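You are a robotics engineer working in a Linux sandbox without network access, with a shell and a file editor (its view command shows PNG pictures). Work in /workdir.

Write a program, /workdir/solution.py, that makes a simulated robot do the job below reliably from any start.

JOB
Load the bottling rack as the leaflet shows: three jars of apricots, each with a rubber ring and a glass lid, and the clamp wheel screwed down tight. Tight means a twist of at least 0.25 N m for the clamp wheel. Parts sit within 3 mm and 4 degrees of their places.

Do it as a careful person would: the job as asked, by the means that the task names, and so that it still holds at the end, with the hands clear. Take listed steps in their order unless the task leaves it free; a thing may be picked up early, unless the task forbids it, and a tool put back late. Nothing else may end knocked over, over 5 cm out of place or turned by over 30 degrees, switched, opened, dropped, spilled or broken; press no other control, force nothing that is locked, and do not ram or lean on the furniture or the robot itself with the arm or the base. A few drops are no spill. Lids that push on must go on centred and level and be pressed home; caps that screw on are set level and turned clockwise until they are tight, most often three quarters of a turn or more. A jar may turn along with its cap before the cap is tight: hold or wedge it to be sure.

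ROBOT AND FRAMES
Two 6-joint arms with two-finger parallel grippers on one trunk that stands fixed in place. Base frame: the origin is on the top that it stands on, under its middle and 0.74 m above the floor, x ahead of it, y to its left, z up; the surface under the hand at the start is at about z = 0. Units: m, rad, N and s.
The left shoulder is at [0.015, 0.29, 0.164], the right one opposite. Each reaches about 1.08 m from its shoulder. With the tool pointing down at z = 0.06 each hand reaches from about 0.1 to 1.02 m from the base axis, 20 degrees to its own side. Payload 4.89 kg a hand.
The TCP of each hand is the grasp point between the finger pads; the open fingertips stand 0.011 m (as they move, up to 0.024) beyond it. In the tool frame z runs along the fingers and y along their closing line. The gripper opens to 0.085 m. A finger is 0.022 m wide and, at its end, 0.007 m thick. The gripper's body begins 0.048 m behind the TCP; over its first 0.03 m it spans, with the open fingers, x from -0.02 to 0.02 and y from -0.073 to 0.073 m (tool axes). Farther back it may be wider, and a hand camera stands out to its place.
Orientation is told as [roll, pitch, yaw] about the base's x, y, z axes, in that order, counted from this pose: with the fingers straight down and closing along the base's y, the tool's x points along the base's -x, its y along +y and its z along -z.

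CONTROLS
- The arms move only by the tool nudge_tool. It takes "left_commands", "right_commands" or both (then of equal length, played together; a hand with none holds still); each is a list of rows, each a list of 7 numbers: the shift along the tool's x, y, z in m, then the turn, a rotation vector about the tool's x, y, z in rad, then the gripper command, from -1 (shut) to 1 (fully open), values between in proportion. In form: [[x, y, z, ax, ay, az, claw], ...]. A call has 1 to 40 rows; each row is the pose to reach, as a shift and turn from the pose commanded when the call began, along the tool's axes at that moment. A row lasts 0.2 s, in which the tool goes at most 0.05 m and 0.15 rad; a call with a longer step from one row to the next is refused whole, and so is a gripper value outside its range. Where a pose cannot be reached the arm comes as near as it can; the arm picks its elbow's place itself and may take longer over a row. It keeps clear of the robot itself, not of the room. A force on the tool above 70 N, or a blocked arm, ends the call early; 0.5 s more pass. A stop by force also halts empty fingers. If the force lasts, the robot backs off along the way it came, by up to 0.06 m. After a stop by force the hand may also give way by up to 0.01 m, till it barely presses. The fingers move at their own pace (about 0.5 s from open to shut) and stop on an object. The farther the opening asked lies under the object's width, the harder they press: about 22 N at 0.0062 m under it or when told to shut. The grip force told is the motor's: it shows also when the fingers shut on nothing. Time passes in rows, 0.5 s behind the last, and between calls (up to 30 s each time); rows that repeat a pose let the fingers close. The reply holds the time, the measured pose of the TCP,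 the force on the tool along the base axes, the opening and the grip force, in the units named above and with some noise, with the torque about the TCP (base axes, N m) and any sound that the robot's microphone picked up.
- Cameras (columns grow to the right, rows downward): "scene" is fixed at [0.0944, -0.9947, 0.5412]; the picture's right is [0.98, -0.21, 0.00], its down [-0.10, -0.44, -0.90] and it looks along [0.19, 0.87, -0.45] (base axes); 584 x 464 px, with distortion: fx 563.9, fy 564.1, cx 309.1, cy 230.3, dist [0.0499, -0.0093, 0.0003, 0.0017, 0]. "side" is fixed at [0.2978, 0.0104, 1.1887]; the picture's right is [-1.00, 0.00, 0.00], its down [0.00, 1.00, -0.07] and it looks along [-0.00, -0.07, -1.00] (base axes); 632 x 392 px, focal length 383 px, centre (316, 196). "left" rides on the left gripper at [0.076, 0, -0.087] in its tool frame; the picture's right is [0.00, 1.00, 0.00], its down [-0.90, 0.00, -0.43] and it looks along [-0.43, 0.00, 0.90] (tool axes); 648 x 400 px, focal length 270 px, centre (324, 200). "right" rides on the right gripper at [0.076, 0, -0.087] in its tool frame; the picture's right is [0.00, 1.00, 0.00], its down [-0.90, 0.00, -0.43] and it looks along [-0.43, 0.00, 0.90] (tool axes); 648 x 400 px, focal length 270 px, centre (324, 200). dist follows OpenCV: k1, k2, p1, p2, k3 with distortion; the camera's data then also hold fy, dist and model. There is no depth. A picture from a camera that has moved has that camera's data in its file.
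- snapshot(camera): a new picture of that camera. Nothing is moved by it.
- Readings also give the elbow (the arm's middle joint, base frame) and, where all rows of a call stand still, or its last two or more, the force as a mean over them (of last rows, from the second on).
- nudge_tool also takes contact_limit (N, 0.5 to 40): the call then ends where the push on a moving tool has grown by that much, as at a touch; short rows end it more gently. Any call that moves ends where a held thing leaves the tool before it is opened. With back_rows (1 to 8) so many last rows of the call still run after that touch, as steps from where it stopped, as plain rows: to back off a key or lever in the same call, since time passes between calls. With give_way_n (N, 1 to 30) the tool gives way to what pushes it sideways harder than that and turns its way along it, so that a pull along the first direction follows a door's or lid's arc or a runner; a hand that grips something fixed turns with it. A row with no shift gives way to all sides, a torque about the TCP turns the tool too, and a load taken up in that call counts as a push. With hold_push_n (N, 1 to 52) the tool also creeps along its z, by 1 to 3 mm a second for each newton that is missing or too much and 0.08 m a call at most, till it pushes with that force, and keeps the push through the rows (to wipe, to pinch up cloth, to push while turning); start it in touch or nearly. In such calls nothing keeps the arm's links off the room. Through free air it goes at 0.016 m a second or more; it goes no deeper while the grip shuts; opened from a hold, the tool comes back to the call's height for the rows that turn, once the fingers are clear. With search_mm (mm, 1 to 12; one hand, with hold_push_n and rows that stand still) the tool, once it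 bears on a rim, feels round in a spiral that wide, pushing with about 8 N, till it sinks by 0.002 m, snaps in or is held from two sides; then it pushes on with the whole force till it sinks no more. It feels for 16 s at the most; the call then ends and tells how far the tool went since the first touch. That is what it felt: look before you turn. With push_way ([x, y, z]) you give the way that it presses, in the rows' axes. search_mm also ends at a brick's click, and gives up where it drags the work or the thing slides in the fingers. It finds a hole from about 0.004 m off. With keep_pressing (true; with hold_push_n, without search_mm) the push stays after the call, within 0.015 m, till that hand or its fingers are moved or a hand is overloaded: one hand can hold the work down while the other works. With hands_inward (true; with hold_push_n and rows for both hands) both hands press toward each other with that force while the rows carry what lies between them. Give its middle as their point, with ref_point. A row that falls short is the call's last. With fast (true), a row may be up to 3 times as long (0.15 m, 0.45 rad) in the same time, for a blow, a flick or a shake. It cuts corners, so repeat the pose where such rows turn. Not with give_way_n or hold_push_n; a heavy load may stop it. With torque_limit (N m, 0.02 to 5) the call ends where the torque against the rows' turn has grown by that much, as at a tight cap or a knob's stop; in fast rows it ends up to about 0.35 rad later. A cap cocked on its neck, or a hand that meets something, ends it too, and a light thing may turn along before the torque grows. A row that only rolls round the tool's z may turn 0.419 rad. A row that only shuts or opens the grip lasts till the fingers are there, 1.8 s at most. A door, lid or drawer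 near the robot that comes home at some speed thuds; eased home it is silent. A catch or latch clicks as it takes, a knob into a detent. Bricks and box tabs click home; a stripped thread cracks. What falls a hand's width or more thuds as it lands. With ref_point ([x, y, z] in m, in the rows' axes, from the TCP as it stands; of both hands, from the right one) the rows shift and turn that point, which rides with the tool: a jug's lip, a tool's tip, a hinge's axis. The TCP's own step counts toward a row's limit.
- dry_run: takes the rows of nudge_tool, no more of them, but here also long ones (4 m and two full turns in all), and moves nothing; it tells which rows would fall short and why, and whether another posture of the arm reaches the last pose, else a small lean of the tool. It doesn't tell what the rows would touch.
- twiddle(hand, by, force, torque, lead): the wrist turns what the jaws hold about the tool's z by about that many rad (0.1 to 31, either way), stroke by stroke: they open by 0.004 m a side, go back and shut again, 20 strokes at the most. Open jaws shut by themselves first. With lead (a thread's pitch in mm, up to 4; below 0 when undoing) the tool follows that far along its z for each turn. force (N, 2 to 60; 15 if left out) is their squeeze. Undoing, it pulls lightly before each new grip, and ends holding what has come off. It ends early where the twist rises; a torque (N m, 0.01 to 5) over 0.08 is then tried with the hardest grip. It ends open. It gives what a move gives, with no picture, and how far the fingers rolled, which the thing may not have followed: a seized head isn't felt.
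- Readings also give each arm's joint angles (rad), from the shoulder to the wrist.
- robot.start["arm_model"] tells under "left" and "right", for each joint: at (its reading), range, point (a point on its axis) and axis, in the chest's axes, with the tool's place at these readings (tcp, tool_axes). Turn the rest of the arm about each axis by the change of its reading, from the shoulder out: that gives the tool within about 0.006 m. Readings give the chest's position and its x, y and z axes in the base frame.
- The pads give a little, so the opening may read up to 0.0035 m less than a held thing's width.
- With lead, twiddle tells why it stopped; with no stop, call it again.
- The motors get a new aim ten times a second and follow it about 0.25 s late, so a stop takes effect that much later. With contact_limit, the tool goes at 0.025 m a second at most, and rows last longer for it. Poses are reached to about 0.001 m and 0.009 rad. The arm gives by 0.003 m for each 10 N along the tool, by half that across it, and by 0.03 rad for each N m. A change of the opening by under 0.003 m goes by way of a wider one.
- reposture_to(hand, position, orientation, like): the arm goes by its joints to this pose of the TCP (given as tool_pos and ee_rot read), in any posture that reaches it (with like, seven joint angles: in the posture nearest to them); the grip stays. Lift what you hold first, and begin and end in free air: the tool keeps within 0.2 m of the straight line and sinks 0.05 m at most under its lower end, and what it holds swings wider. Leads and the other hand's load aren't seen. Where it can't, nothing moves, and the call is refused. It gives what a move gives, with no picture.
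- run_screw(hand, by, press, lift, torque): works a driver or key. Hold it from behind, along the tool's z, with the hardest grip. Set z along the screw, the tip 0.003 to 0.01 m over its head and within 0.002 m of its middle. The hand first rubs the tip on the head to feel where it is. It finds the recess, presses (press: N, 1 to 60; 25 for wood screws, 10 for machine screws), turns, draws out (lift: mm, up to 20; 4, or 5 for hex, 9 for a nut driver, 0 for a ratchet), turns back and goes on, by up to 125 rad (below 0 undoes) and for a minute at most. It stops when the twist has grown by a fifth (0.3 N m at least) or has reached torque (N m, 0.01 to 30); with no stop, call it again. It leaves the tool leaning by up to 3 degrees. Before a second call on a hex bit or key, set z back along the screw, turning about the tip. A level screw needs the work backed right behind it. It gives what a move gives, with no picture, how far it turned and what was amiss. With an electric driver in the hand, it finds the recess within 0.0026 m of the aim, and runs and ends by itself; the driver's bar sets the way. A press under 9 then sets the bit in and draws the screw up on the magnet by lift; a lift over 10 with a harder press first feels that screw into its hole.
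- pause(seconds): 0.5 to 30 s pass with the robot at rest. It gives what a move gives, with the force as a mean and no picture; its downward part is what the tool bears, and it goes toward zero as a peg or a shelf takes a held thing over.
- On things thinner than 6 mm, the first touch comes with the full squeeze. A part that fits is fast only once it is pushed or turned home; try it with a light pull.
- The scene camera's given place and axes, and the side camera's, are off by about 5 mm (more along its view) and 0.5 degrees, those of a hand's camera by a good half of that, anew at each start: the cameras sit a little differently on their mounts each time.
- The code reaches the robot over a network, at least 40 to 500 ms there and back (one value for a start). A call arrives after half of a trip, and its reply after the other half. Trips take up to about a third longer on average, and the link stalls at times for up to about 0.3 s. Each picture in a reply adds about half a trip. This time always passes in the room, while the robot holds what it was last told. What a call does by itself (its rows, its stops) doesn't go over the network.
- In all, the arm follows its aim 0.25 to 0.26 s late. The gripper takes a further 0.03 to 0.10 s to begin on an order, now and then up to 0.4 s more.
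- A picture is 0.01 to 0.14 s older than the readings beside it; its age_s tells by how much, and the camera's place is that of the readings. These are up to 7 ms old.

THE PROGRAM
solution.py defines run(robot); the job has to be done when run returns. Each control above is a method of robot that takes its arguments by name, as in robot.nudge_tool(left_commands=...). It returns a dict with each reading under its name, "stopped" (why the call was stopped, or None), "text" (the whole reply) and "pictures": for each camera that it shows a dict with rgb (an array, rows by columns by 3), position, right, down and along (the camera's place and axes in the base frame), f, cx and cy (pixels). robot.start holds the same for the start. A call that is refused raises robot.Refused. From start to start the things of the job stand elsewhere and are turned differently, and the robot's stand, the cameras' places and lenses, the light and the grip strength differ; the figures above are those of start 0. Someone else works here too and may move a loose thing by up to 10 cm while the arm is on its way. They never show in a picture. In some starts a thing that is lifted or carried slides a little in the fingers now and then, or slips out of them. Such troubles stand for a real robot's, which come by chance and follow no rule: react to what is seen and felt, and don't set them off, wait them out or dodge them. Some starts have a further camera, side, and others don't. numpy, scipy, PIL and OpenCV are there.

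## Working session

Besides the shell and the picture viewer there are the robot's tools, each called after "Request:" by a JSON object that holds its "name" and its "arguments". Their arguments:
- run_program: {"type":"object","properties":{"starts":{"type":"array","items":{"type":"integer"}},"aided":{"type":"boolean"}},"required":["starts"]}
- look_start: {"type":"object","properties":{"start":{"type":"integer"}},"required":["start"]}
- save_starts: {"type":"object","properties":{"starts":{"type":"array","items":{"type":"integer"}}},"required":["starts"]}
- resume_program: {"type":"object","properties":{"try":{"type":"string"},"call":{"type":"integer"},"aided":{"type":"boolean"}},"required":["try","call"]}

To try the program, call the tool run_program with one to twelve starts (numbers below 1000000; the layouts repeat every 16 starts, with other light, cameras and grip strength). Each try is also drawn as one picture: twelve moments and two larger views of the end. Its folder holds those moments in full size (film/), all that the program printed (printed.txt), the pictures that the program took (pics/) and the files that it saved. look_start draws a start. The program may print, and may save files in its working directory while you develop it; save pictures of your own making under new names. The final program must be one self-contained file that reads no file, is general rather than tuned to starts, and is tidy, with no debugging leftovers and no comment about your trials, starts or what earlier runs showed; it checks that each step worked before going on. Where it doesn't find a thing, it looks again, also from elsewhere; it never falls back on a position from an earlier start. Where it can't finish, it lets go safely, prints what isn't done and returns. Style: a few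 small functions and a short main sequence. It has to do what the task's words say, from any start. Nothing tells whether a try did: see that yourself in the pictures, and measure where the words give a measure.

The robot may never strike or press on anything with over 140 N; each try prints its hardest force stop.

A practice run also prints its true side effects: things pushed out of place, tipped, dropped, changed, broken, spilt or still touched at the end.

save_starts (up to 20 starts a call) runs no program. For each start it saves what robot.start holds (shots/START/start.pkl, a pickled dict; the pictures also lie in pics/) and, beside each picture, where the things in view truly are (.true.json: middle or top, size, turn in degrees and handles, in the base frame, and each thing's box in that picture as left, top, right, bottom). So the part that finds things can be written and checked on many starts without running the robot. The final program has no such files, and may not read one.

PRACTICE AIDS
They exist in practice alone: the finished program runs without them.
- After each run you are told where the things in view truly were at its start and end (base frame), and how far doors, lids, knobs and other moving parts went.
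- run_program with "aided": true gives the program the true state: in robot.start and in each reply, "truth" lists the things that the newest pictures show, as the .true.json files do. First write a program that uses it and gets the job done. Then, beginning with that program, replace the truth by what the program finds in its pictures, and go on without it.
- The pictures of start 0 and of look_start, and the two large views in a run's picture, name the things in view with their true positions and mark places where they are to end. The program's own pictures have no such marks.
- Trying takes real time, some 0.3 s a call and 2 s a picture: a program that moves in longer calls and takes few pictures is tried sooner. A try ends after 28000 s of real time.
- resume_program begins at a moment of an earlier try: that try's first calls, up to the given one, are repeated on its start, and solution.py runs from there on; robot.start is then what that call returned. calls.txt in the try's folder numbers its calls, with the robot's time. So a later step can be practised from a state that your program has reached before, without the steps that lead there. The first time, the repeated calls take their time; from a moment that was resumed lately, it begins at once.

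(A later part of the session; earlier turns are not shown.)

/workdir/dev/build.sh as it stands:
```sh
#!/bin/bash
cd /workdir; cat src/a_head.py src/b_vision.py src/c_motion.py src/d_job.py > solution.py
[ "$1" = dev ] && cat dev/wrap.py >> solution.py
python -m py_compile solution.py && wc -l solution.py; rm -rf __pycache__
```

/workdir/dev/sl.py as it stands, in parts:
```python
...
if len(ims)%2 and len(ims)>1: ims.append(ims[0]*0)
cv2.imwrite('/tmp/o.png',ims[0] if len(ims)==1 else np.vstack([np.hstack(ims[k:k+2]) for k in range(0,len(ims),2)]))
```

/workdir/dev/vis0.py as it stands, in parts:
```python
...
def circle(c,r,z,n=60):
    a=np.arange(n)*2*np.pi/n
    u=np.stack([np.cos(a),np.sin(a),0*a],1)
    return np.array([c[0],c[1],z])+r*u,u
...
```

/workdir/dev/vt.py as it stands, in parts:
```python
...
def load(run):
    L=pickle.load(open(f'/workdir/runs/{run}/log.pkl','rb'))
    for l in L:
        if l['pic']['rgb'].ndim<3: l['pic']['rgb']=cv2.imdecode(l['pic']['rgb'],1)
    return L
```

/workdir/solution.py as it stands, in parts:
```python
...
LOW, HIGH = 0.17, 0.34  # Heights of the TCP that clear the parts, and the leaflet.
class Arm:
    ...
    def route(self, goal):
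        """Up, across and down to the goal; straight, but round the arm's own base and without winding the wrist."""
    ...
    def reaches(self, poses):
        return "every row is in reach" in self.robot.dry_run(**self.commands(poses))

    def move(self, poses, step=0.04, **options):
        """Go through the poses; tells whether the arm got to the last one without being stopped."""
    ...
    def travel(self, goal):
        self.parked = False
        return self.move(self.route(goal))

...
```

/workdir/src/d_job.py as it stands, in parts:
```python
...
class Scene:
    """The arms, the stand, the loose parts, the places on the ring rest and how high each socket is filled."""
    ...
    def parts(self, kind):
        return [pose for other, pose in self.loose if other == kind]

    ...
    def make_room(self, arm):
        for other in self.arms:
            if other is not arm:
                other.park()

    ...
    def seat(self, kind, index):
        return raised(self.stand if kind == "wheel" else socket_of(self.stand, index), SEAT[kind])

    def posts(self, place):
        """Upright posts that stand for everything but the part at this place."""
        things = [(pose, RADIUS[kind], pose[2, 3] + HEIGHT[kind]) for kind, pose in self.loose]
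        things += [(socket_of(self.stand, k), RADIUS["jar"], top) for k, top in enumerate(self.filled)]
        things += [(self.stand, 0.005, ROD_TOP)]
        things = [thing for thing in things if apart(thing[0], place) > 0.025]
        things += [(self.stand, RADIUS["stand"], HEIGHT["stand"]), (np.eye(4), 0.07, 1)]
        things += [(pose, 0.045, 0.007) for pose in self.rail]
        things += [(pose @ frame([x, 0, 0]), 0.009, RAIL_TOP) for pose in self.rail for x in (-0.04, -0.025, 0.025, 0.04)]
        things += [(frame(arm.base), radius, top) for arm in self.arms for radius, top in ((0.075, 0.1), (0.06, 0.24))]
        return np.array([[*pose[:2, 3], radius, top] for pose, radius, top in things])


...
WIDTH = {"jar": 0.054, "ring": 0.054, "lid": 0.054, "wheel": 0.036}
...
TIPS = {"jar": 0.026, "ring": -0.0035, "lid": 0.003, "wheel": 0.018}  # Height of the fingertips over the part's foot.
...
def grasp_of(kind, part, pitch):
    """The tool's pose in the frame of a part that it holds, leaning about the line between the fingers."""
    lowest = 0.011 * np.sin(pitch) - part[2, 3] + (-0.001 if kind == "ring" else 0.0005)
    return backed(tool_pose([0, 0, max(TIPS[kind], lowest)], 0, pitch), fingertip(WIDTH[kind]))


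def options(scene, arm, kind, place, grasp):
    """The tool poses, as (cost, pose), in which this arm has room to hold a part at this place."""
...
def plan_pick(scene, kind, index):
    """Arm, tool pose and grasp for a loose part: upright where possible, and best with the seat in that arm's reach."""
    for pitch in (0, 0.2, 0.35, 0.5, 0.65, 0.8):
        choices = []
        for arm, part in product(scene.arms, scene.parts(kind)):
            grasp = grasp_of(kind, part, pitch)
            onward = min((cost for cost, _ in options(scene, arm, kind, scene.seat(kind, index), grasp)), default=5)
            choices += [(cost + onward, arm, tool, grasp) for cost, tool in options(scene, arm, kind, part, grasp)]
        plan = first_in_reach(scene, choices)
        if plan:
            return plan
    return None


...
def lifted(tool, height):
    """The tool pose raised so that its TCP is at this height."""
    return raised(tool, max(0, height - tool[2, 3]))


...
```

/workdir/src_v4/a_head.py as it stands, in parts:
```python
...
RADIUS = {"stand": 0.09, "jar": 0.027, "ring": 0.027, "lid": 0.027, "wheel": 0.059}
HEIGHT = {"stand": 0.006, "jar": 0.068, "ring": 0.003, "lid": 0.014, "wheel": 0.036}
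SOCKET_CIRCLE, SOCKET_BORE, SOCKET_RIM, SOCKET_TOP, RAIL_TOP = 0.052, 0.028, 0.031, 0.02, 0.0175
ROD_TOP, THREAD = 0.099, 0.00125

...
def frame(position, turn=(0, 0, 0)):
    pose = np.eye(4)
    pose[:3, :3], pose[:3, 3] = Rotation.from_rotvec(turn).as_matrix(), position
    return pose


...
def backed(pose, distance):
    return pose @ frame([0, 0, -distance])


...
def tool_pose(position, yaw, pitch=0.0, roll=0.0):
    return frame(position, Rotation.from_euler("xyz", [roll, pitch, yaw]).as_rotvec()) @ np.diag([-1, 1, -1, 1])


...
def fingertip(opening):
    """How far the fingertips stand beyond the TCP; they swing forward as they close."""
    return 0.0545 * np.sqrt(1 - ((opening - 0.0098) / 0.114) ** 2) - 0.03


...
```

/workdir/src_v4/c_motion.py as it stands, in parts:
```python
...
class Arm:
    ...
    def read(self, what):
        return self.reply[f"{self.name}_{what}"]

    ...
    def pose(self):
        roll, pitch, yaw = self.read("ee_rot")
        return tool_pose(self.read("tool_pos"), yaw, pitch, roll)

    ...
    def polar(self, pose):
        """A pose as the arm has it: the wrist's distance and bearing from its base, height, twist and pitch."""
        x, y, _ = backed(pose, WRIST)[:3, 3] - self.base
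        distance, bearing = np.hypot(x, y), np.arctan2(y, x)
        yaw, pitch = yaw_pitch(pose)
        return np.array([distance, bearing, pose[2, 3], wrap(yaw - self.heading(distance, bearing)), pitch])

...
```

```bash
cd /workdir; ls -d runs/*_start{14,30,46,10,11,7,26,27,23} 2>/dev/null | tr '\n' ' '; echo; for r in 013_start14 014_start14 015_start14 016_start14; do [ -d runs/$r ] && { echo $r; tail -1 runs/$r/printed.txt | cut -c1-100; awk '/== ring 2/,/== lid 0/' runs/$r/trace.txt | cut -c1-150 | head -12; }; done; grep -m3 ' dry ' runs/021_start46/trace.txt; grep 'survey' runs/021_start46/trace.txt | tail -1 | cut -c1-400; python - <<'E'
import pickle
L=pickle.load(open('runs/021_start46/log.pkl','rb'))
print([(i,l['hand'][0],l['tag']) for i,l in enumerate(L) if 540<l['t']<700])
E
```

```text
runs/005_start10 runs/005_start7 runs/010_start11 runs/011_start14 runs/011_start7 runs/013_start14 runs/013_start7 runs/014_start14 runs/015_start14 runs/016_start11 runs/018_start23 runs/018_start26 runs/018_start27 runs/019_start30 runs/020_start46 runs/021_start46 
013_start14
The rack is loaded and the wheel is tight.
  332 == ring 2
  332   dry left [ 0.8  -1.44  0.04 -1.11  0.  ] 17 row 17: the arm would meet the other arm; short by 0.108 m and 0.0 rad; no 
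  332   dry left [ 0.8  -1.44  0.04 -1.37  0.  ] 18 row 18: the arm would meet the other arm; short by 0.107 m and 0.0 rad; no 
  332   dry left [ 0.72 -1.38  0.04  2.49  0.35] 6 row 6: the arm would meet the other arm; short by 0.051 m and 0.0 rad; no c
  332 plan_pick left [ 0.76 -1.28  0.04  1.61  0.5 ] at 176.5 -367.3 35.3
  338   [34] pick ring q 1.00 at 168.8 -372.9 17.5 d -0.5 1.5 0.0 tilt 0.0 | err 0.8 0.1 0.0 ttilt 0
  348   [35] pick ring q 0.57 at 169.1 -373.2 17.5 d 0.1 -0.4 0.0 tilt 0.0 | err 1.1 -0.2 0.0 ttilt 0
  352 pick held 0.6 -0.0 20.8 w 0.053
  359   [36] place ring q 0.54 at 189.7 -106.6 120.7 d -1.3 0.9 0.0 tilt 12.2 | err 0.9 -0.4 0.2 ttilt 2
  359   [36] find_seat stand q 0.40 at 264.3 -17.8 0.0 d 1.0 0.2 0.0 tilt 0.0 | err 0.3 0.2 -0.0 ttilt 0
  359   [36] find_seat jar q 0.74 at 221.6 -46.8 6.0 d -0.5 2.6 0.0 tilt 0.0 | err 0.6 -0.8 -0.0 ttilt 0
  361   move lower left at 211.6 -61.4 98.1 off -1.9 -1.6 -1.0 F [-0.1, 0.2, 0.0] Tz 0.02 w 0.053  
014_start14
d 0.5 o 0.046 a 0.5 off [ 0.3  0.  -0.9] w 0.0535 0.0535 f 31.3 shift [-0.6 -0.  -2.3] tilt 7
015_start14
jar lifted
  258   dry right [ 0.71  1.53  0.05 -0.03  0.  ] 7 row 7: the arm would meet the other arm; short by 0.033 m and 0.0 rad; anot
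  258   dry right [0.71 1.53 0.05 0.23 0.  ] 8 row 8: the arm would meet the other arm; short by 0.04 m and 0.0 rad; no cl
  319   dry right [0.72 1.52 0.05 0.5  0.  ] 7 row 7: the arm would meet the other arm; short by 0.04 m and 0.0 rad; no cl
 1122 survey [('lid', [424, -114, 0]), ('ring', [166, -372, 18]), ('lid', [348, -420, 0]), ('lid', [432, 114, 0]), ('jar', [10, 708, 0]), ('wheel', [490, 246, 0])]
[(39, 'l', 'survey'), (40, 'l', 'survey'), (41, 'r', 'survey'), (42, 'r', 'survey'), (43, 'r', 'survey'), (44, 'r', 'survey'), (45, 'r', 'survey'), (46, 'l', 'survey'), (47, 'l', 'survey'), (48, 'l', 'survey')]awk: fatal: cannot open file `runs/014_start14/trace.txt' for reading: No such file or directory
awk: fatal: cannot open file `runs/015_start14/trace.txt' for reading: No such file or directory
```

View /workdir/runs/021_start46/film.png

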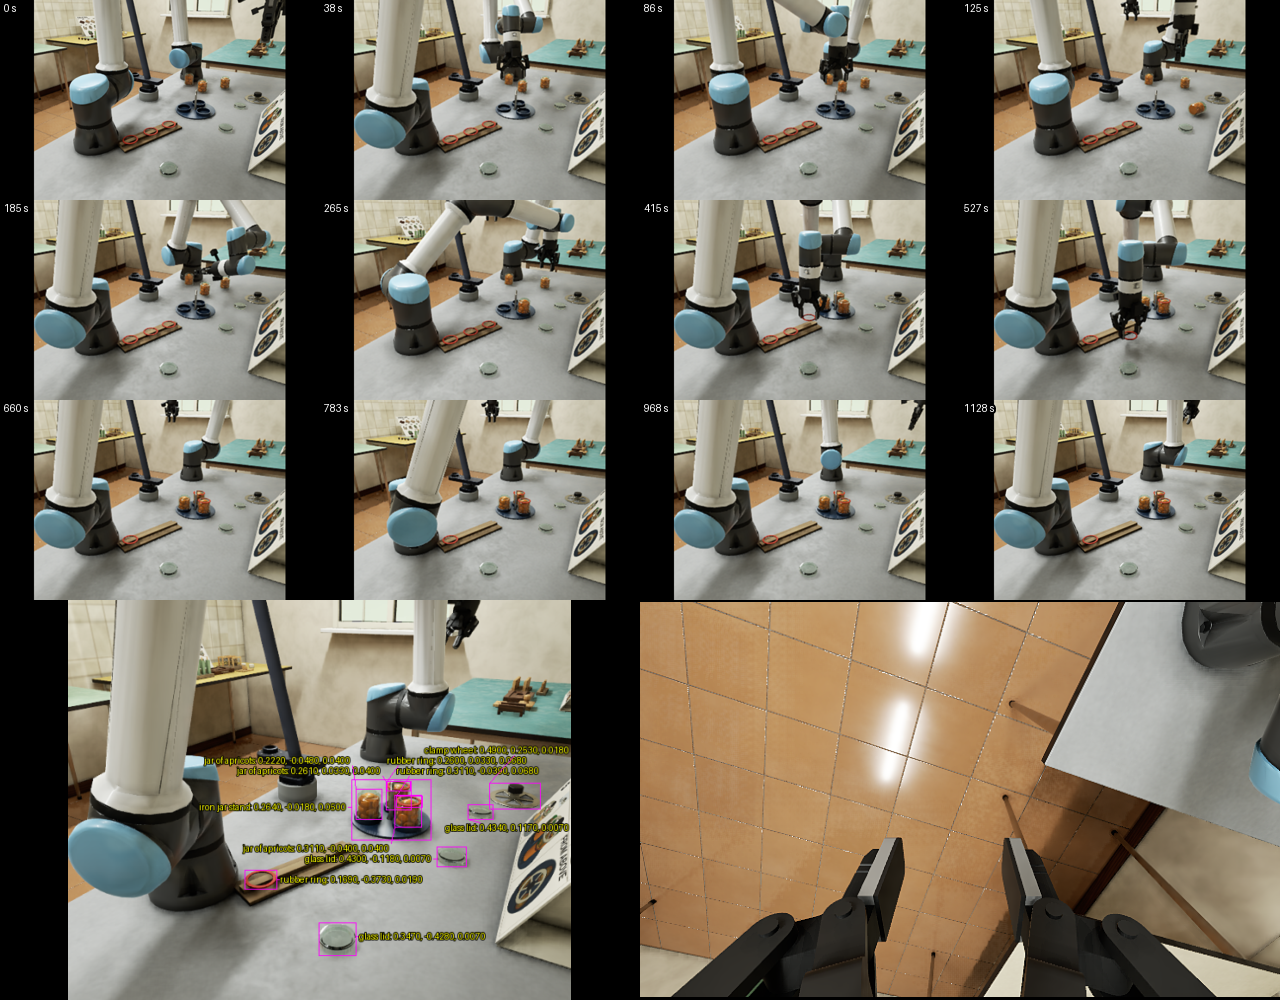

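```bash
cd /workdir; ls shots | tr '\n' ' '; ls shots/0 shots/0/pics; cat > dev/pl.py <<'E'
import sys,glob,pickle,json,time
exec(''.join(open(f'/workdir/src/{f}.py').read() for f in('a_head','b_vision','c_motion','d_job')))
np.set_printoptions(suppress=True,linewidth=200)
N={'jar':'jar of apricots','ring':'rubber ring','lid':'glass lid','wheel':'clamp wheel','stand':'iron jar stand'}
class R: start=pickle.load(open('/workdir/shots/0/start.pkl','rb'))
def layout(s):
    T=[]
    for f in glob.glob(f'/workdir/shots/{s}/**/*.true.json',recursive=True):
        j=json.load(open(f)); j=j if isinstance(j,list) else j.get('things',j)
        for t in j:
            if not any(u['name']==t['name'] and u['centre']==t['centre'] for u in T): T.append(t)
    return T
def scene_of(T):
    sc=Scene(R)
    for t in T:
        k={v:k for k,v in N.items()}.get(t['name']); p=frame([*t['centre'][:2],RAIL_TOP if k=='ring' else 0],[0,0,np.radians(t['yaw']+(90 if k=='stand' else 0))])
        if k=='stand': sc.stand=p
        elif k: sc.loose.append((k,p)); sc.rail+=[p]*(k=='ring')
    return sc
E
cat > /tmp/a.py <<'E'
exec(open('/workdir/dev/pl.py').read())
sc=scene_of(layout(14)); p=min(sc.parts('ring'),key=lambda p:p[1,3])
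for pitch in (0,.2,.35,.5,.65,.8): print(pitch,[[np.round(a.polar(t)[3],1).item() for c,t in options(sc,a,'ring',p,grasp_of('ring',p,pitch))] for a in sc.arms])
import matplotlib; matplotlib.use('Agg'); import matplotlib.pyplot as plt
fig,ax=plt.subplots(figsize=(13,7)); col={'jar':'orange','ring':'red','lid':'green','wheel':'olive','stand':'navy'}
for s in range(16):
    T=layout(s)
    for t in T:
        k={v:k for k,v in N.items()}.get(t['name'])
        if k: ax.add_patch(plt.Circle((-t['centre'][1],t['centre'][0]),min(RADIUS[k],.015) ,color=col[k],alpha=.6))
        if t['name']=='leaflet': ax.plot(-t['centre'][1],t['centre'][0],'kx')
    r=np.array([t['centre'] for t in T if t['name']==N['ring']]); ax.plot(-r[:,1],r[:,0],'r-',lw=.5)
for y in(-.42,.42): ax.add_patch(plt.Circle((y,.06),.075,color='gray'))
ax.add_patch(plt.Circle((0,0),.07,color='gray')); ax.set_xlim(-.8,.8); ax.set_ylim(-.1,.7); ax.set_aspect('equal'); ax.grid(); fig.savefig('/tmp/o.png',bbox_inches='tight')
E
python /tmp/a.py
```

```text
0 1 10 11 12 13 14 15 16 17 18 19 2 20 21 22 23 24 25 26 27 28 29 3 30 31 32 33 34 35 4 5 6 7 8 9 shots/0:
pics
start.pkl

shots/0/pics:
000_left.json
000_left.png
000_left.true.json
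000_right.json
000_right.png
000_right.true.json
000_scene.json
000_scene.png
000_scene.true.json
000_side.json
000_side.png
000_side.true.json
0 [[-1.2, -1.0], []]
0.2 [[], []]
0.35 [[], []]
0.5 [[], []]
0.65 [[], []]
0.8 [[], []]Traceback (most recent call last):
  File "/tmp/a.py", line 4, in <module>
    import matplotlib; matplotlib.use('Agg'); import matplotlib.pyplot as plt
    ^^^^^^^^^^^^^^^^^
ModuleNotFoundError: No module named 'matplotlib'
```

```bash
cd /workdir; cat > /tmp/a.py <<'E'
exec(open('/workdir/dev/pl.py').read())
im=np.full((800,1600,3),255,np.uint8); P=lambda x,y:(int(800-y*1000),int(700-x*1000))
col={'jar':(0,140,255),'ring':(0,0,220),'lid':(0,160,0),'wheel':(0,150,150),'stand':(120,0,0)}
for v in np.arange(-.8,.81,.1): cv2.line(im,P(-1,v),P(1,v),(225,)*3); cv2.line(im,P(v,-1),P(v,1),(225,)*3)
for s in range(16):
    T=layout(s)
    for t in T:
        k={v:k for k,v in N.items()}.get(t['name'])
        if k: cv2.circle(im,P(*t['centre'][:2]),8,col[k],-1)
        if t['name']=='leaflet': cv2.drawMarker(im,P(*t['centre'][:2]),(0,0,0))
    r=sorted([t['centre'] for t in T if t['name']==N['ring']],key=lambda c:c[1]); cv2.line(im,P(*r[0][:2]),P(*r[-1][:2]),col['ring'])
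for y in(-.42,.42): cv2.circle(im,P(.06,y),75,(128,)*3,2)
cv2.circle(im,P(0,0),70,(128,)*3,2); cv2.imwrite('/tmp/o.png',im)
print([ (t['name'],t['size']) for t in layout(0) if t['name'] in('leaflet','ring rest')])
E
python /tmp/a.py
```

```text
[('leaflet', [0.42, 0.193, 0.265])]
```

View /tmp/o.png

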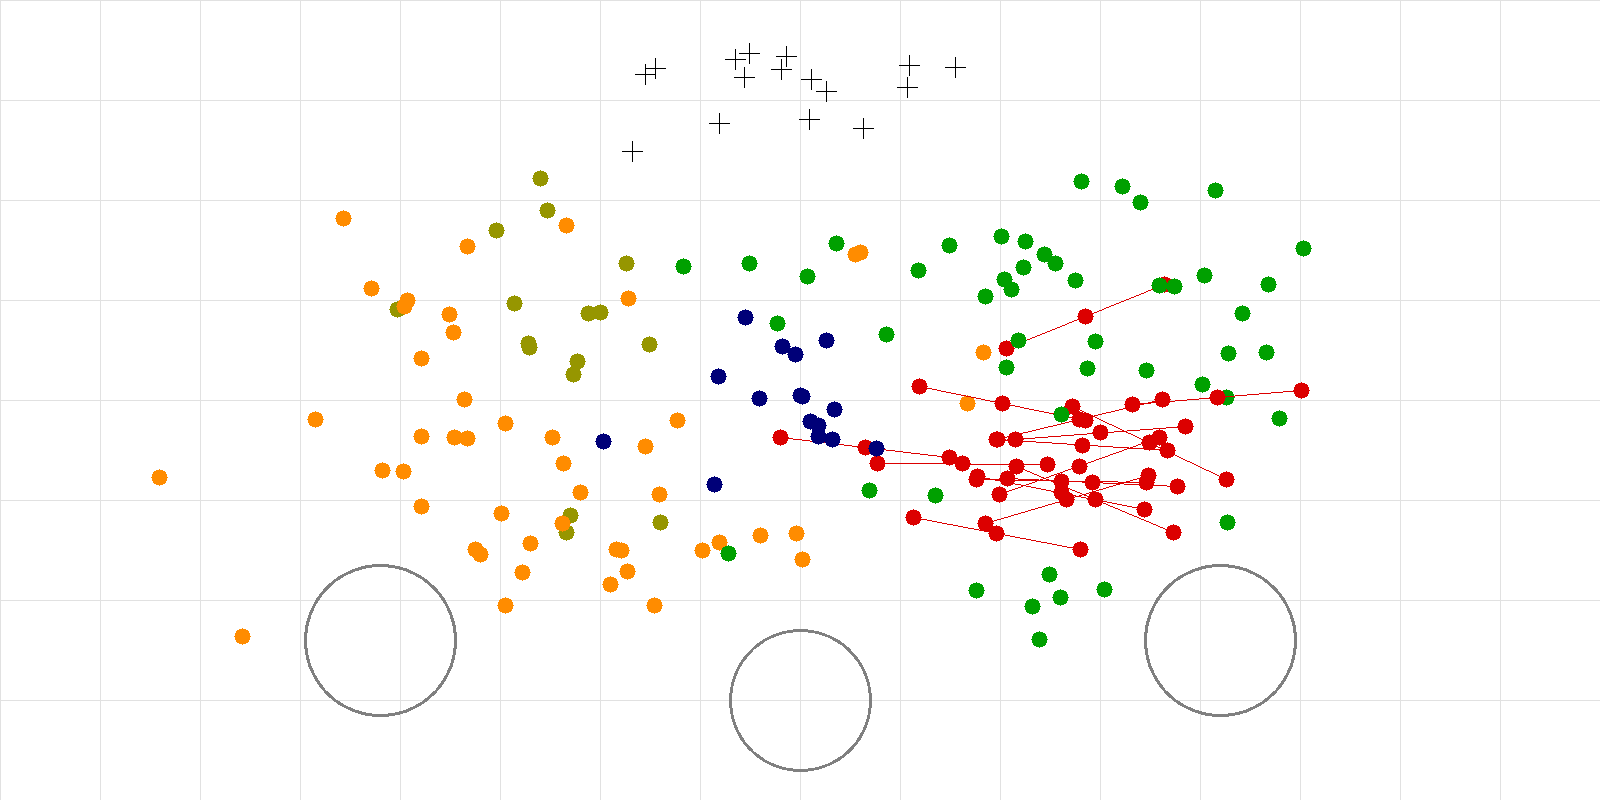

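```bash
cd /workdir; python - <<'E'
p='src/d_job.py'; s=open(p).read()
def rep(a,b):
    global s
    assert s.count(a)==1,a
    s=s.replace(a,b)
rep('''    lowest = 0.011 * np.sin(pitch) - part[2, 3] + (-0.001 if kind == "ring" else 0.0005)
''','''    floor = REST_TOP + 0.0035 if part[2, 3] > REST_TOP else -0.001 if kind == "ring" else 0.0005
    lowest = floor + 0.011 * np.sin(pitch) - part[2, 3]
''')
rep("(pose, 0.045, 0.007)","(pose, 0.045, REST_TOP)")
open(p,'w').write(s)
p='src/a_head.py'; s=open(p).read()
rep('''SOCKET_CIRCLE, SOCKET_BORE, SOCKET_RIM, SOCKET_TOP, RAIL_TOP = 0.052, 0.028, 0.031, 0.02, 0.0175
''','''SOCKET_CIRCLE, SOCKET_BORE, SOCKET_RIM, SOCKET_TOP = 0.052, 0.028, 0.031, 0.02
REST_TOP, RAIL_TOP = 0.007, 0.0175  # The ring rest's plate, and the rail on it that the rings lie on.
''')
open(p,'w').write(s)
E
cat > dev/reach.py <<'E'


# ======== reach map with real dry runs (nothing is gripped)
def run(robot):
    sc=Scene(robot); sc.stand=frame([.35,.15,0]); L,Rt=sc.arms
    for a in sc.arms: a.move([lifted(a.aim,HIGH)])
    cases={}
    for name,kind,yaw in CASES:
        for i in range(12):
            for j in range(24):
                x,y=.3-.027*i,-.027*j; p=frame([x,y,RAIL_TOP if yaw is not None else 0],[0,0,np.radians(yaw or 0)])
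                b,m=np.hypot(x-.06,y+.42),np.hypot(x,y)
                cases[name,i,j]=[kind,p,'#' if min(b-.075,m-.07)<RADIUS[kind]+.003 else '?' if b<.27 or m<.17 else ' ']
    for arm,ch in((L,'ABCDEFGH'),(Rt,'abcdefgh')):
        sc.make_room(arm); arm.travel(tool_pose([.35,arm.side*.05,.25],0))
        for c in cases.values():
            if c[2] not in '?!': continue
            kind,p=c[:2]; sc.loose=[(kind,p)]; sc.rail=[p] if p[2,3]>0 else []
            for n,pitch in enumerate(PITCHES):
                O=sorted(options(sc,arm,kind,p,grasp_of(kind,p,pitch)),key=lambda o:o[0])[:16]
                if O: c[2]='!'
                if any(arm.reaches(arm.route(t)) for _,t in O): c[2]=ch[n]; break
    with open('map.txt','w') as f:
        for i in range(-1,12):
            print('|'.join(n.ljust(24) if i<0 else ''.join(cases[n,i,j][2] for j in range(24)) for n,_,_ in CASES),file=f)
E
sed -i 's/    for pitch in (0, 0.2, 0.35, 0.5, 0.65, 0.8):/    for pitch in PITCHES:/; s/^SPARE, OVERHEAD = .*/&\nPITCHES = (0, 0.2, 0.35, 0.5, 0.65, 0.8)  # How far the hand may lean to get at a part./' src/d_job.py
dev/build.sh; cat dev/reach.py >> solution.py; echo 'CASES=[("jar","jar",None),("lid","lid",None),("wheel","wheel",None),("ring table","ring",None),("rail -90","ring",-90),("rail -113","ring",-113),("rail -67","ring",-67)]' >> solution.py
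```

```text
969 solution.py
```

Request:
{"name": "run_program", "arguments": {"starts": [1], "aided": true}}

```text
start 1: the program ran to its end; ended at 213 s after 2276 calls; force stops 0; side effects: none; picture: runs/022_start1/film.png
truly, at the start (base frame, m): iron jar stand middle [0.36, -0.026, 0.05], turned -88.0 degrees; jar of apricots middle [0.28, 0.123, 0.034], turned -118.0 degrees; rubber ring middle [0.177, -0.185, 0.019], turned -73.0 degrees; glass lid middle [0.437, -0.255, 0.007], turned 176.0 degrees; jar of apricots middle [0.165, 0.04, 0.034], turned 85.0 degrees; rubber ring middle [0.201, -0.266, 0.019], turned -73.0 degrees; glass lid middle [0.21, -0.069, 0.007], turned 163.0 degrees; jar of apricots middle [0.262, 0.333, 0.034], turned 74.0 degrees; rubber ring middle [0.225, -0.348, 0.019], turned -73.0 degrees; glass lid middle [0.333, -0.206, 0.007], turned 162.0 degrees; clamp wheel middle [0.397, 0.286, 0.018], turned -163.0 degrees; leaflet middle [0.641, 0.065, 0.133], turned -95.0 degrees
truly, at the end (base frame, m): iron jar stand middle [0.36, -0.026, 0.05], turned -88.0 degrees; jar of apricots middle [0.28, 0.123, 0.034], turned -118.0 degrees; rubber ring middle [0.177, -0.185, 0.019], turned -73.0 degrees; glass lid middle [0.437, -0.255, 0.007], turned 176.0 degrees; jar of apricots middle [0.165, 0.04, 0.034], turned 85.0 degrees; rubber ring middle [0.201, -0.266, 0.019], turned -73.0 degrees; glass lid middle [0.21, -0.069, 0.007], turned 163.0 degrees; jar of apricots middle [0.262, 0.333, 0.034], turned 74.0 degrees; rubber ring middle [0.225, -0.348, 0.019], turned -73.0 degrees; glass lid middle [0.333, -0.206, 0.007], turned 162.0 degrees; clamp wheel middle [0.397, 0.286, 0.018], turned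 -163.0 degrees; leaflet middle [0.641, 0.065, 0.133], turned -95.0 degrees; ring rest middle [0.201, -0.266, 0.009], turned -73.0 degrees
```

```bash
cd /workdir; cat runs/022_start1/map.txt
```

```text
jar                     |lid                     |wheel                   |ring table              |rail -90                |rail -113               |rail -67                
           AAAAABBCDE   |           AAAAABBCDE   |           AAAAABBCDE   |           AAAAABBCDE   |           AAAAABBCDE   |           AAAAABBCDD   |           AAAAABBCDD   
          AAAAAAABCCDF  |          AAAAAAABCCDF  |          AAAAAAABCCDF  |          AAAAAAABCCDF  |          AAAAAAABCCDF  |          AAAAAAABCCEF  |          AAAAAAABCDEF  
         AAAAAAAABBDEbb |         AAAAAAAABBDEbb |         AAAAAAAABBDEbb |         AAAAAAAABBDEbb |         AAAAAAAABBDEbb |         AAAAAAAACCCFbb |         AAAAAAAADDDcbb 
        AAAAAAAAADEEccbb|        AAAAAAAAADEEccbb|        AAAAAAAAADEEccbb|        AAAAAAAAADEEccbb|        AAAAAAAACDEEccbb|        AAAAAAAAADEFdcbb|        AAAAAAAADEEdccbb
       AAAAAAAACDEFddccb|       AAAAAAAADDEFddccb|       AAAAAAAA##EFddccb|       AAAAAAAADDEFddccb|       AAAAAAACDE!eddccb|       AAAAAAACCDEFddccb|       AAAAAADDF!eeddccb
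AA     AAAAAADDEE!eeddcb|AA     AAAAAADDEE!eeddcb|AA     AAAAAA######!ddcb|AA     AAAAAADDEE!eeddcb|AA     AAAAAAD!!???eddcb|AA     AAAAAADDEF!!fddcb|AA     AAAAAD!!???eeddcb
AAAA  AAAAAAD######eedcc|AAAA  AAAAAAD######eedcc|AAAA  AAAAAA########?dcc|AAAA  AAAAAAD######eedcc|BAAA  AAAAAAD######?edcc|AAAA  AAAAAAD######?edcc|AAAA  AAAAAAD######eedcc
EDAAA AAAAAAE######?eddc|EDAAA AAAAAAE######?eddc|###AA AAAAA##########ddc|EDAAA AAAAAAE######?eddc|EDDBA AAAAAAE######?eddc|EECAA AAAAAAE######?eddc|EECAA AAAAADE######?eddc
###AAAAAAAAD########eedc|###AAAAAAAAD########eedc|####AAAAAAA##########edc|###AAAAAAAAD########eedc|###DBAAAAAAD########eedc|###EAAAAAAAD########eedc|###EAAAAAAAD########eedc
####AAAAAAAE########eedc|####AAAAAAAE########eedc|#####AAAAAA##########?dc|####AAAAAAAE########eedc|####CAAAAAAE########eedc|####DAAAAAAD########fedc|####AAAAAAAD########fedc
####EBAAAAAC########eddc|####EBAAAAAC########eddc|#####BAAAAA##########edc|####EBAAAAAC########eddc|####ECAAAAAC########eddc|####EBAAAAAD########eddc|####ECAAAAAD########eddc
####EBBAAAAAE######?eddc|####EBBAAAAAE######?eddc|#####BBAAAA##########ddc|####EBBAAAAAE######?eddc|####EDBAAAAAE######?eddc|####ECBAAAAA!######?eddc|####EBBAAAAAD######?eddc
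```

```bash
cd /workdir; python - <<'E'
p='src/d_job.py'; s=open(p).read()
def rep(a,b):
    global s
    assert s.count(a)==1,a
    s=s.replace(a,b)
rep("0.65, 0.8)  # How","0.65, 0.8, 0.95)  # How")
rep('''    return backed(tool_pose([0, 0, max(TIPS[kind], lowest)], 0, pitch), fingertip(WIDTH[kind]))
''','''    shift = -0.006 if kind == "ring" and lowest > 0 else 0  # Then only a corner of each pad gets down to the ring.
    return backed(tool_pose([shift, 0, max(TIPS[kind], lowest)], 0, pitch), fingertip(WIDTH[kind]))
''')
rep('''        things = [(pose, RADIUS[kind], pose[2, 3] + HEIGHT[kind]) for kind, pose in self.loose]
''','''        things = [(pose, RADIUS[kind], pose[2, 3] + HEIGHT[kind]) for kind, pose in self.loose if kind != "wheel"]
        things += [(pose, *sizes) for pose in self.parts("wheel") for sizes in ((RADIUS["wheel"], 0.004), (0.02, HEIGHT["wheel"]))]
''')
open(p,'w').write(s)
E
cat > /tmp/a.py <<'E'
import pickle,glob,numpy as np,os
for d in sorted(glob.glob('runs/0[12][0-9]_*')):
    if not os.path.exists(d+'/log.pkl') or int(d[5:8])<13: continue
    L=pickle.load(open(d+'/log.pkl','rb')); out=[]
    for name in ('iron jar stand','ring rest','leaflet'):
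        seen=[]
        for i,l in enumerate(L):
            for t in l.get('truth') or []:
                if t['name']==name and (not seen or np.linalg.norm(np.subtract(t['centre'],seen[-1][0]))>.015): seen.append((t['centre'],t['yaw'],i,l['tag'],l.get('step')))
        if len(seen)>1: out.append((name,seen))
    if out: print(d[5:],out)
E
python /tmp/a.py; cat > /tmp/b.py <<'E'
exec(open('/workdir/dev/pl.py').read())
sc=Scene(R); sc.filled=[.083]*3
for x in np.arange(.48,.05,-.03):
    row=''
    for y in np.arange(.36,-.3,-.03):
        sc.stand=frame([x,y,0])
        if min(np.hypot(x,y)-.07,np.hypot(x-.06,abs(y)-.42)-.075)<.09: row+=' #'; continue
        bad=0
        for a in np.arange(4)*np.pi/6:
            sc.stand=frame([x,y,0],[0,0,a])
            bad+=not all(any(options(sc,arm,k,sc.seat(k,i),grasp_of(k,np.eye(4),0)) for arm in sc.arms) for k,i in (('jar',0),('jar',1),('jar',2),('wheel',0)))
        row+=f' {bad or "."}'
    print(f'{x:.2f}',row)
E
OMP_NUM_THREADS=1 python /tmp/b.py
```

```text
013_start3 [('ring rest', [([0.253, -0.065, 0.009], -97.0, 0, 'survey', ''), ([0.274, -0.064, 0.009], -83.0, 30, 'pick', 'ring 0')])]
017_start15 [('iron jar stand', [([0.252, -0.076, 0.05], 139.0, 0, 'survey', ''), ([0.345, -0.079, 0.05], 139.0, 4, 'calibrate', '')])]
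017_start4 [('iron jar stand', [([0.216, 0.086, 0.05], -74.0, 0, 'survey', ''), ([0.127, 0.108, 0.05], -75.0, 3, 'calibrate', '')])]
017_start5 [('leaflet', [([0.644, 0.014, 0.133], -90.0, 0, 'survey', ''), ([0.673, 0.005, 0.133], -85.0, 41, 'place', 'lid 2')])]
018_start23 [('iron jar stand', [([0.291, -0.034, 0.05], -87.0, 0, 'survey', ''), ([0.261, -0.021, 0.05], -87.0, 3, 'calibrate', ''), ([0.205, 0.004, 0.05], -86.0, 4, 'calibrate', '')]), ('leaflet', [([0.647, 0.051, 0.133], -94.0, 0, 'survey', ''), ([0.663, 0.05, 0.133], -92.0, 20, 'pick', 'jar 2')])]
019_start33 [('iron jar stand', [([0.36, -0.026, 0.05], -88.0, 0, 'survey', ''), ([0.41, -0.064, 0.05], -88.0, 3, 'calibrate', '')])]
0.48  . . . . . . . . . . . . . . . . . . . . . .
0.45  . . . . . . . . . . . . . . . . . . . . . .
0.42  . . . . . . . . . . . . . . . . . . . . . .
0.39  . . . . . . . . . . . . . . . . . . . . . .
0.36  . . . . . . . . . . . . . . . . . . . . . .
0.33  . . . . . . . . . . . . . . . . . . . . . .
0.30  . . . . . . . . . . . . . . . . . . . . . .
0.27  . . . . . . . . . . . . . . . . . . . . . .
0.24  . . . . . . . . . . . . . . . . . . . . . .
0.21  # . . . . . . . . . . . . . . . . . . . . .
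0.18  # # . . . . . . . . . . . . . . . . . . . .
0.15  # # # . . . . . . . 2 # # # 2 . . . . . . .
0.12  # # # # . . . . . # # # # # # # . . . . . #
0.09  # # # # . . . . # # # # # # # # # . . . . #
0.06  # # # # . . . 2 # # # # # # # # # 2 . . . #
```

```bash
cd /workdir; dev/build.sh; awk 'length>120{print FILENAME":"FNR": "$0}' src/*.py; python -m pyflakes solution.py 2>&1 | head -3; python - <<'E'
import ast
t=ast.parse(open('/workdir/solution.py').read())
print([(n.name,n.end_lineno-n.lineno+1) for n in ast.walk(t) if isinstance(n,ast.FunctionDef) and n.end_lineno-n.lineno>19])
E
```

```text
971 solution.py
src/b_vision.py:6: TEMPLATE = {"stand": (0.005, (0.078, 0.087), (0.094, 0.102), 0.45), "ring": (0.019, (0.0222, 0.0255), (0.031, 0.036), 0.2),
src/b_vision.py:75:         steps = [cv2.morphologyEx(cv2.blur(c, (3, 3)), cv2.MORPH_GRADIENT, np.ones((5, 5))) for c in (light, warm, green)]
src/b_vision.py:82:         return self.sample(self.table.astype(np.float32), self.project(carry(pose, 0.01 * unit(np.arange(6.0))))).min() > 0.5
src/b_vision.py:154:     orange = cv2.morphologyEx(((view.likeness("jar") > 0.3) & view.clear).astype(np.uint8), cv2.MORPH_CLOSE, np.ones((3, 3)))
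src/b_vision.py:286:     x, traced = np.zeros(9), [trace(view, "stand", fit(view, "stand", stand, slack, (12, 8, 4, 2))[0], 2) for view in views]
src/c_motion.py:121:     points = [[x, s * y, z] for z, width, outer in slabs for x in (-width, 0, width) for y in (half, outer) for s in (-1, 1)]
src/c_motion.py:122:     points += [[x, y, z] for z in (-0.048, -0.063, -0.078) for x in (-0.02, 0.02) for y in np.linspace(-0.073, 0.073, 13)]
src/d_job.py:9: LOOKOUTS = [(0.45, 0.1, 0, 0.25), (0.26, 0.08, 0, 0.3), (0.48, 0.45, 0, 0.2), (0.34, 0.45, 0, 0.55), (0.17, 0.7, 1.2, 0.55)]
src/d_job.py:52:                 if pose[0, 3] < TABLE[0] and abs(pose[1, 3]) < TABLE[1] and (self.stand is None or apart(pose, self.stand) > 0.06):
src/d_job.py:64:         things += [(pose, *sizes) for pose in self.parts("wheel") for sizes in ((RADIUS["wheel"], 0.004), (0.02, HEIGHT["wheel"]))]
src/d_job.py:70:         things += [(pose @ frame([x, 0, 0]), 0.009, RAIL_TOP) for pose in self.rail for x in (-0.04, -0.025, 0.025, 0.04)]
src/d_job.py:138:             if gap > 0.003 and not any(apart(tool, other) < 0.01 and np.allclose(tool, other, atol=0.4) for other in scene.barred):
src/d_job.py:355:                                   for cost, tool in options(scene, arm, kind, above, tips) if abs(tool[:3, 1] @ axis) < 0.05])
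src/d_job.py:450:         print(f"Stopped: {reason}. Not done:", *(f"{kind} {index + 1}," for kind, index in steps), "tightening the wheel.")
python3.13: No module named pyflakes
[('pick', 41), ('place', 28), ('set_right', 27), ('tighten', 31), ('run', 23)]
```

```bash
cd /workdir && ls && wc -l src/*.py && cat dev/build.sh && cat src/a_head.py
```

```text
dev
pics
runs
shots
solution.py
src
src_v2
src_v3
src_v4
start0
   94 src/a_head.py
  291 src/b_vision.py
  131 src/c_motion.py
  455 src/d_job.py
  971 total
#!/bin/bash
cd /workdir; cat src/a_head.py src/b_vision.py src/c_motion.py src/d_job.py > solution.py
[ "$1" = dev ] && cat dev/wrap.py >> solution.py
python -m py_compile solution.py && wc -l solution.py; rm -rf __pycache__
"""Load the bottling rack: three jars, three rubber rings, three glass lids, then the clamp wheel.

Parts are found with the hand cameras, which are first calibrated on the stand. One arm works at a time
while the other waits out of the way. Poses are 4 x 4 matrices in the base frame; a part's pose is that
of the middle of its underside.
"""
from itertools import product

import cv2
import numpy as np
from scipy.ndimage import map_coordinates
from scipy.optimize import least_squares
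from scipy.spatial.transform import Rotation

# Sizes of the parts (m).
RADIUS = {"stand": 0.09, "jar": 0.027, "ring": 0.027, "lid": 0.027, "wheel": 0.059}
HEIGHT = {"stand": 0.006, "jar": 0.068, "ring": 0.003, "lid": 0.014, "wheel": 0.036}
SOCKET_CIRCLE, SOCKET_BORE, SOCKET_RIM, SOCKET_TOP = 0.052, 0.028, 0.031, 0.02
REST_TOP, RAIL_TOP = 0.007, 0.0175  # The ring rest's plate, and the rail on it that the rings lie on.
ROD_TOP, THREAD = 0.099, 0.00125


# ---------------------------------------------------------------- geometry

def wrap(angle):
    return (angle + np.pi) % (2 * np.pi) - np.pi


def unit(angle):
    return np.stack([np.cos(angle), np.sin(angle), 0.0 * angle], axis=-1)


def frame(position, turn=(0, 0, 0)):
    pose = np.eye(4)
    pose[:3, :3], pose[:3, 3] = Rotation.from_rotvec(turn).as_matrix(), position
    return pose


def turn_of(pose):
    return Rotation.from_matrix(pose[:3, :3]).as_rotvec()


def carry(pose, points):
    return points @ pose[:3, :3].T + pose[:3, 3]


def between(a, b, share):
    step = np.linalg.inv(a) @ b
    return a @ frame(share * step[:3, 3], share * turn_of(step))


def raised(pose, height):
    return frame([0, 0, height]) @ pose


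def backed(pose, distance):
    return pose @ frame([0, 0, -distance])


def turned(pose, angle):
    return pose @ frame([0, 0, 0], [0, 0, angle])


def moved_to(pose, other):
    """The pose shifted level to where the other one is."""
    return frame((other - pose)[:3, 3] * [1, 1, 0]) @ pose


def apart(a, b):
    """Level distance between two poses."""
    return np.linalg.norm(a[:2, 3] - b[:2, 3])


def tilt(pose):
    return np.arccos(np.clip(pose[2, 2], -1, 1))


def tool_pose(position, yaw, pitch=0.0, roll=0.0):
    return frame(position, Rotation.from_euler("xyz", [roll, pitch, yaw]).as_rotvec()) @ np.diag([-1, 1, -1, 1])


def yaw_pitch(tool):
    return Rotation.from_matrix(tool[:3, :3] * [-1, 1, -1]).as_euler("xyz")[:0:-1]


def fingertip(opening):
    """How far the fingertips stand beyond the TCP; they swing forward as they close."""
    return 0.0545 * np.sqrt(1 - ((opening - 0.0098) / 0.114) ** 2) - 0.03


def socket_of(stand, index):
    return turned(stand, index * 2 * np.pi / 3) @ frame([SOCKET_CIRCLE, 0, 0])
```

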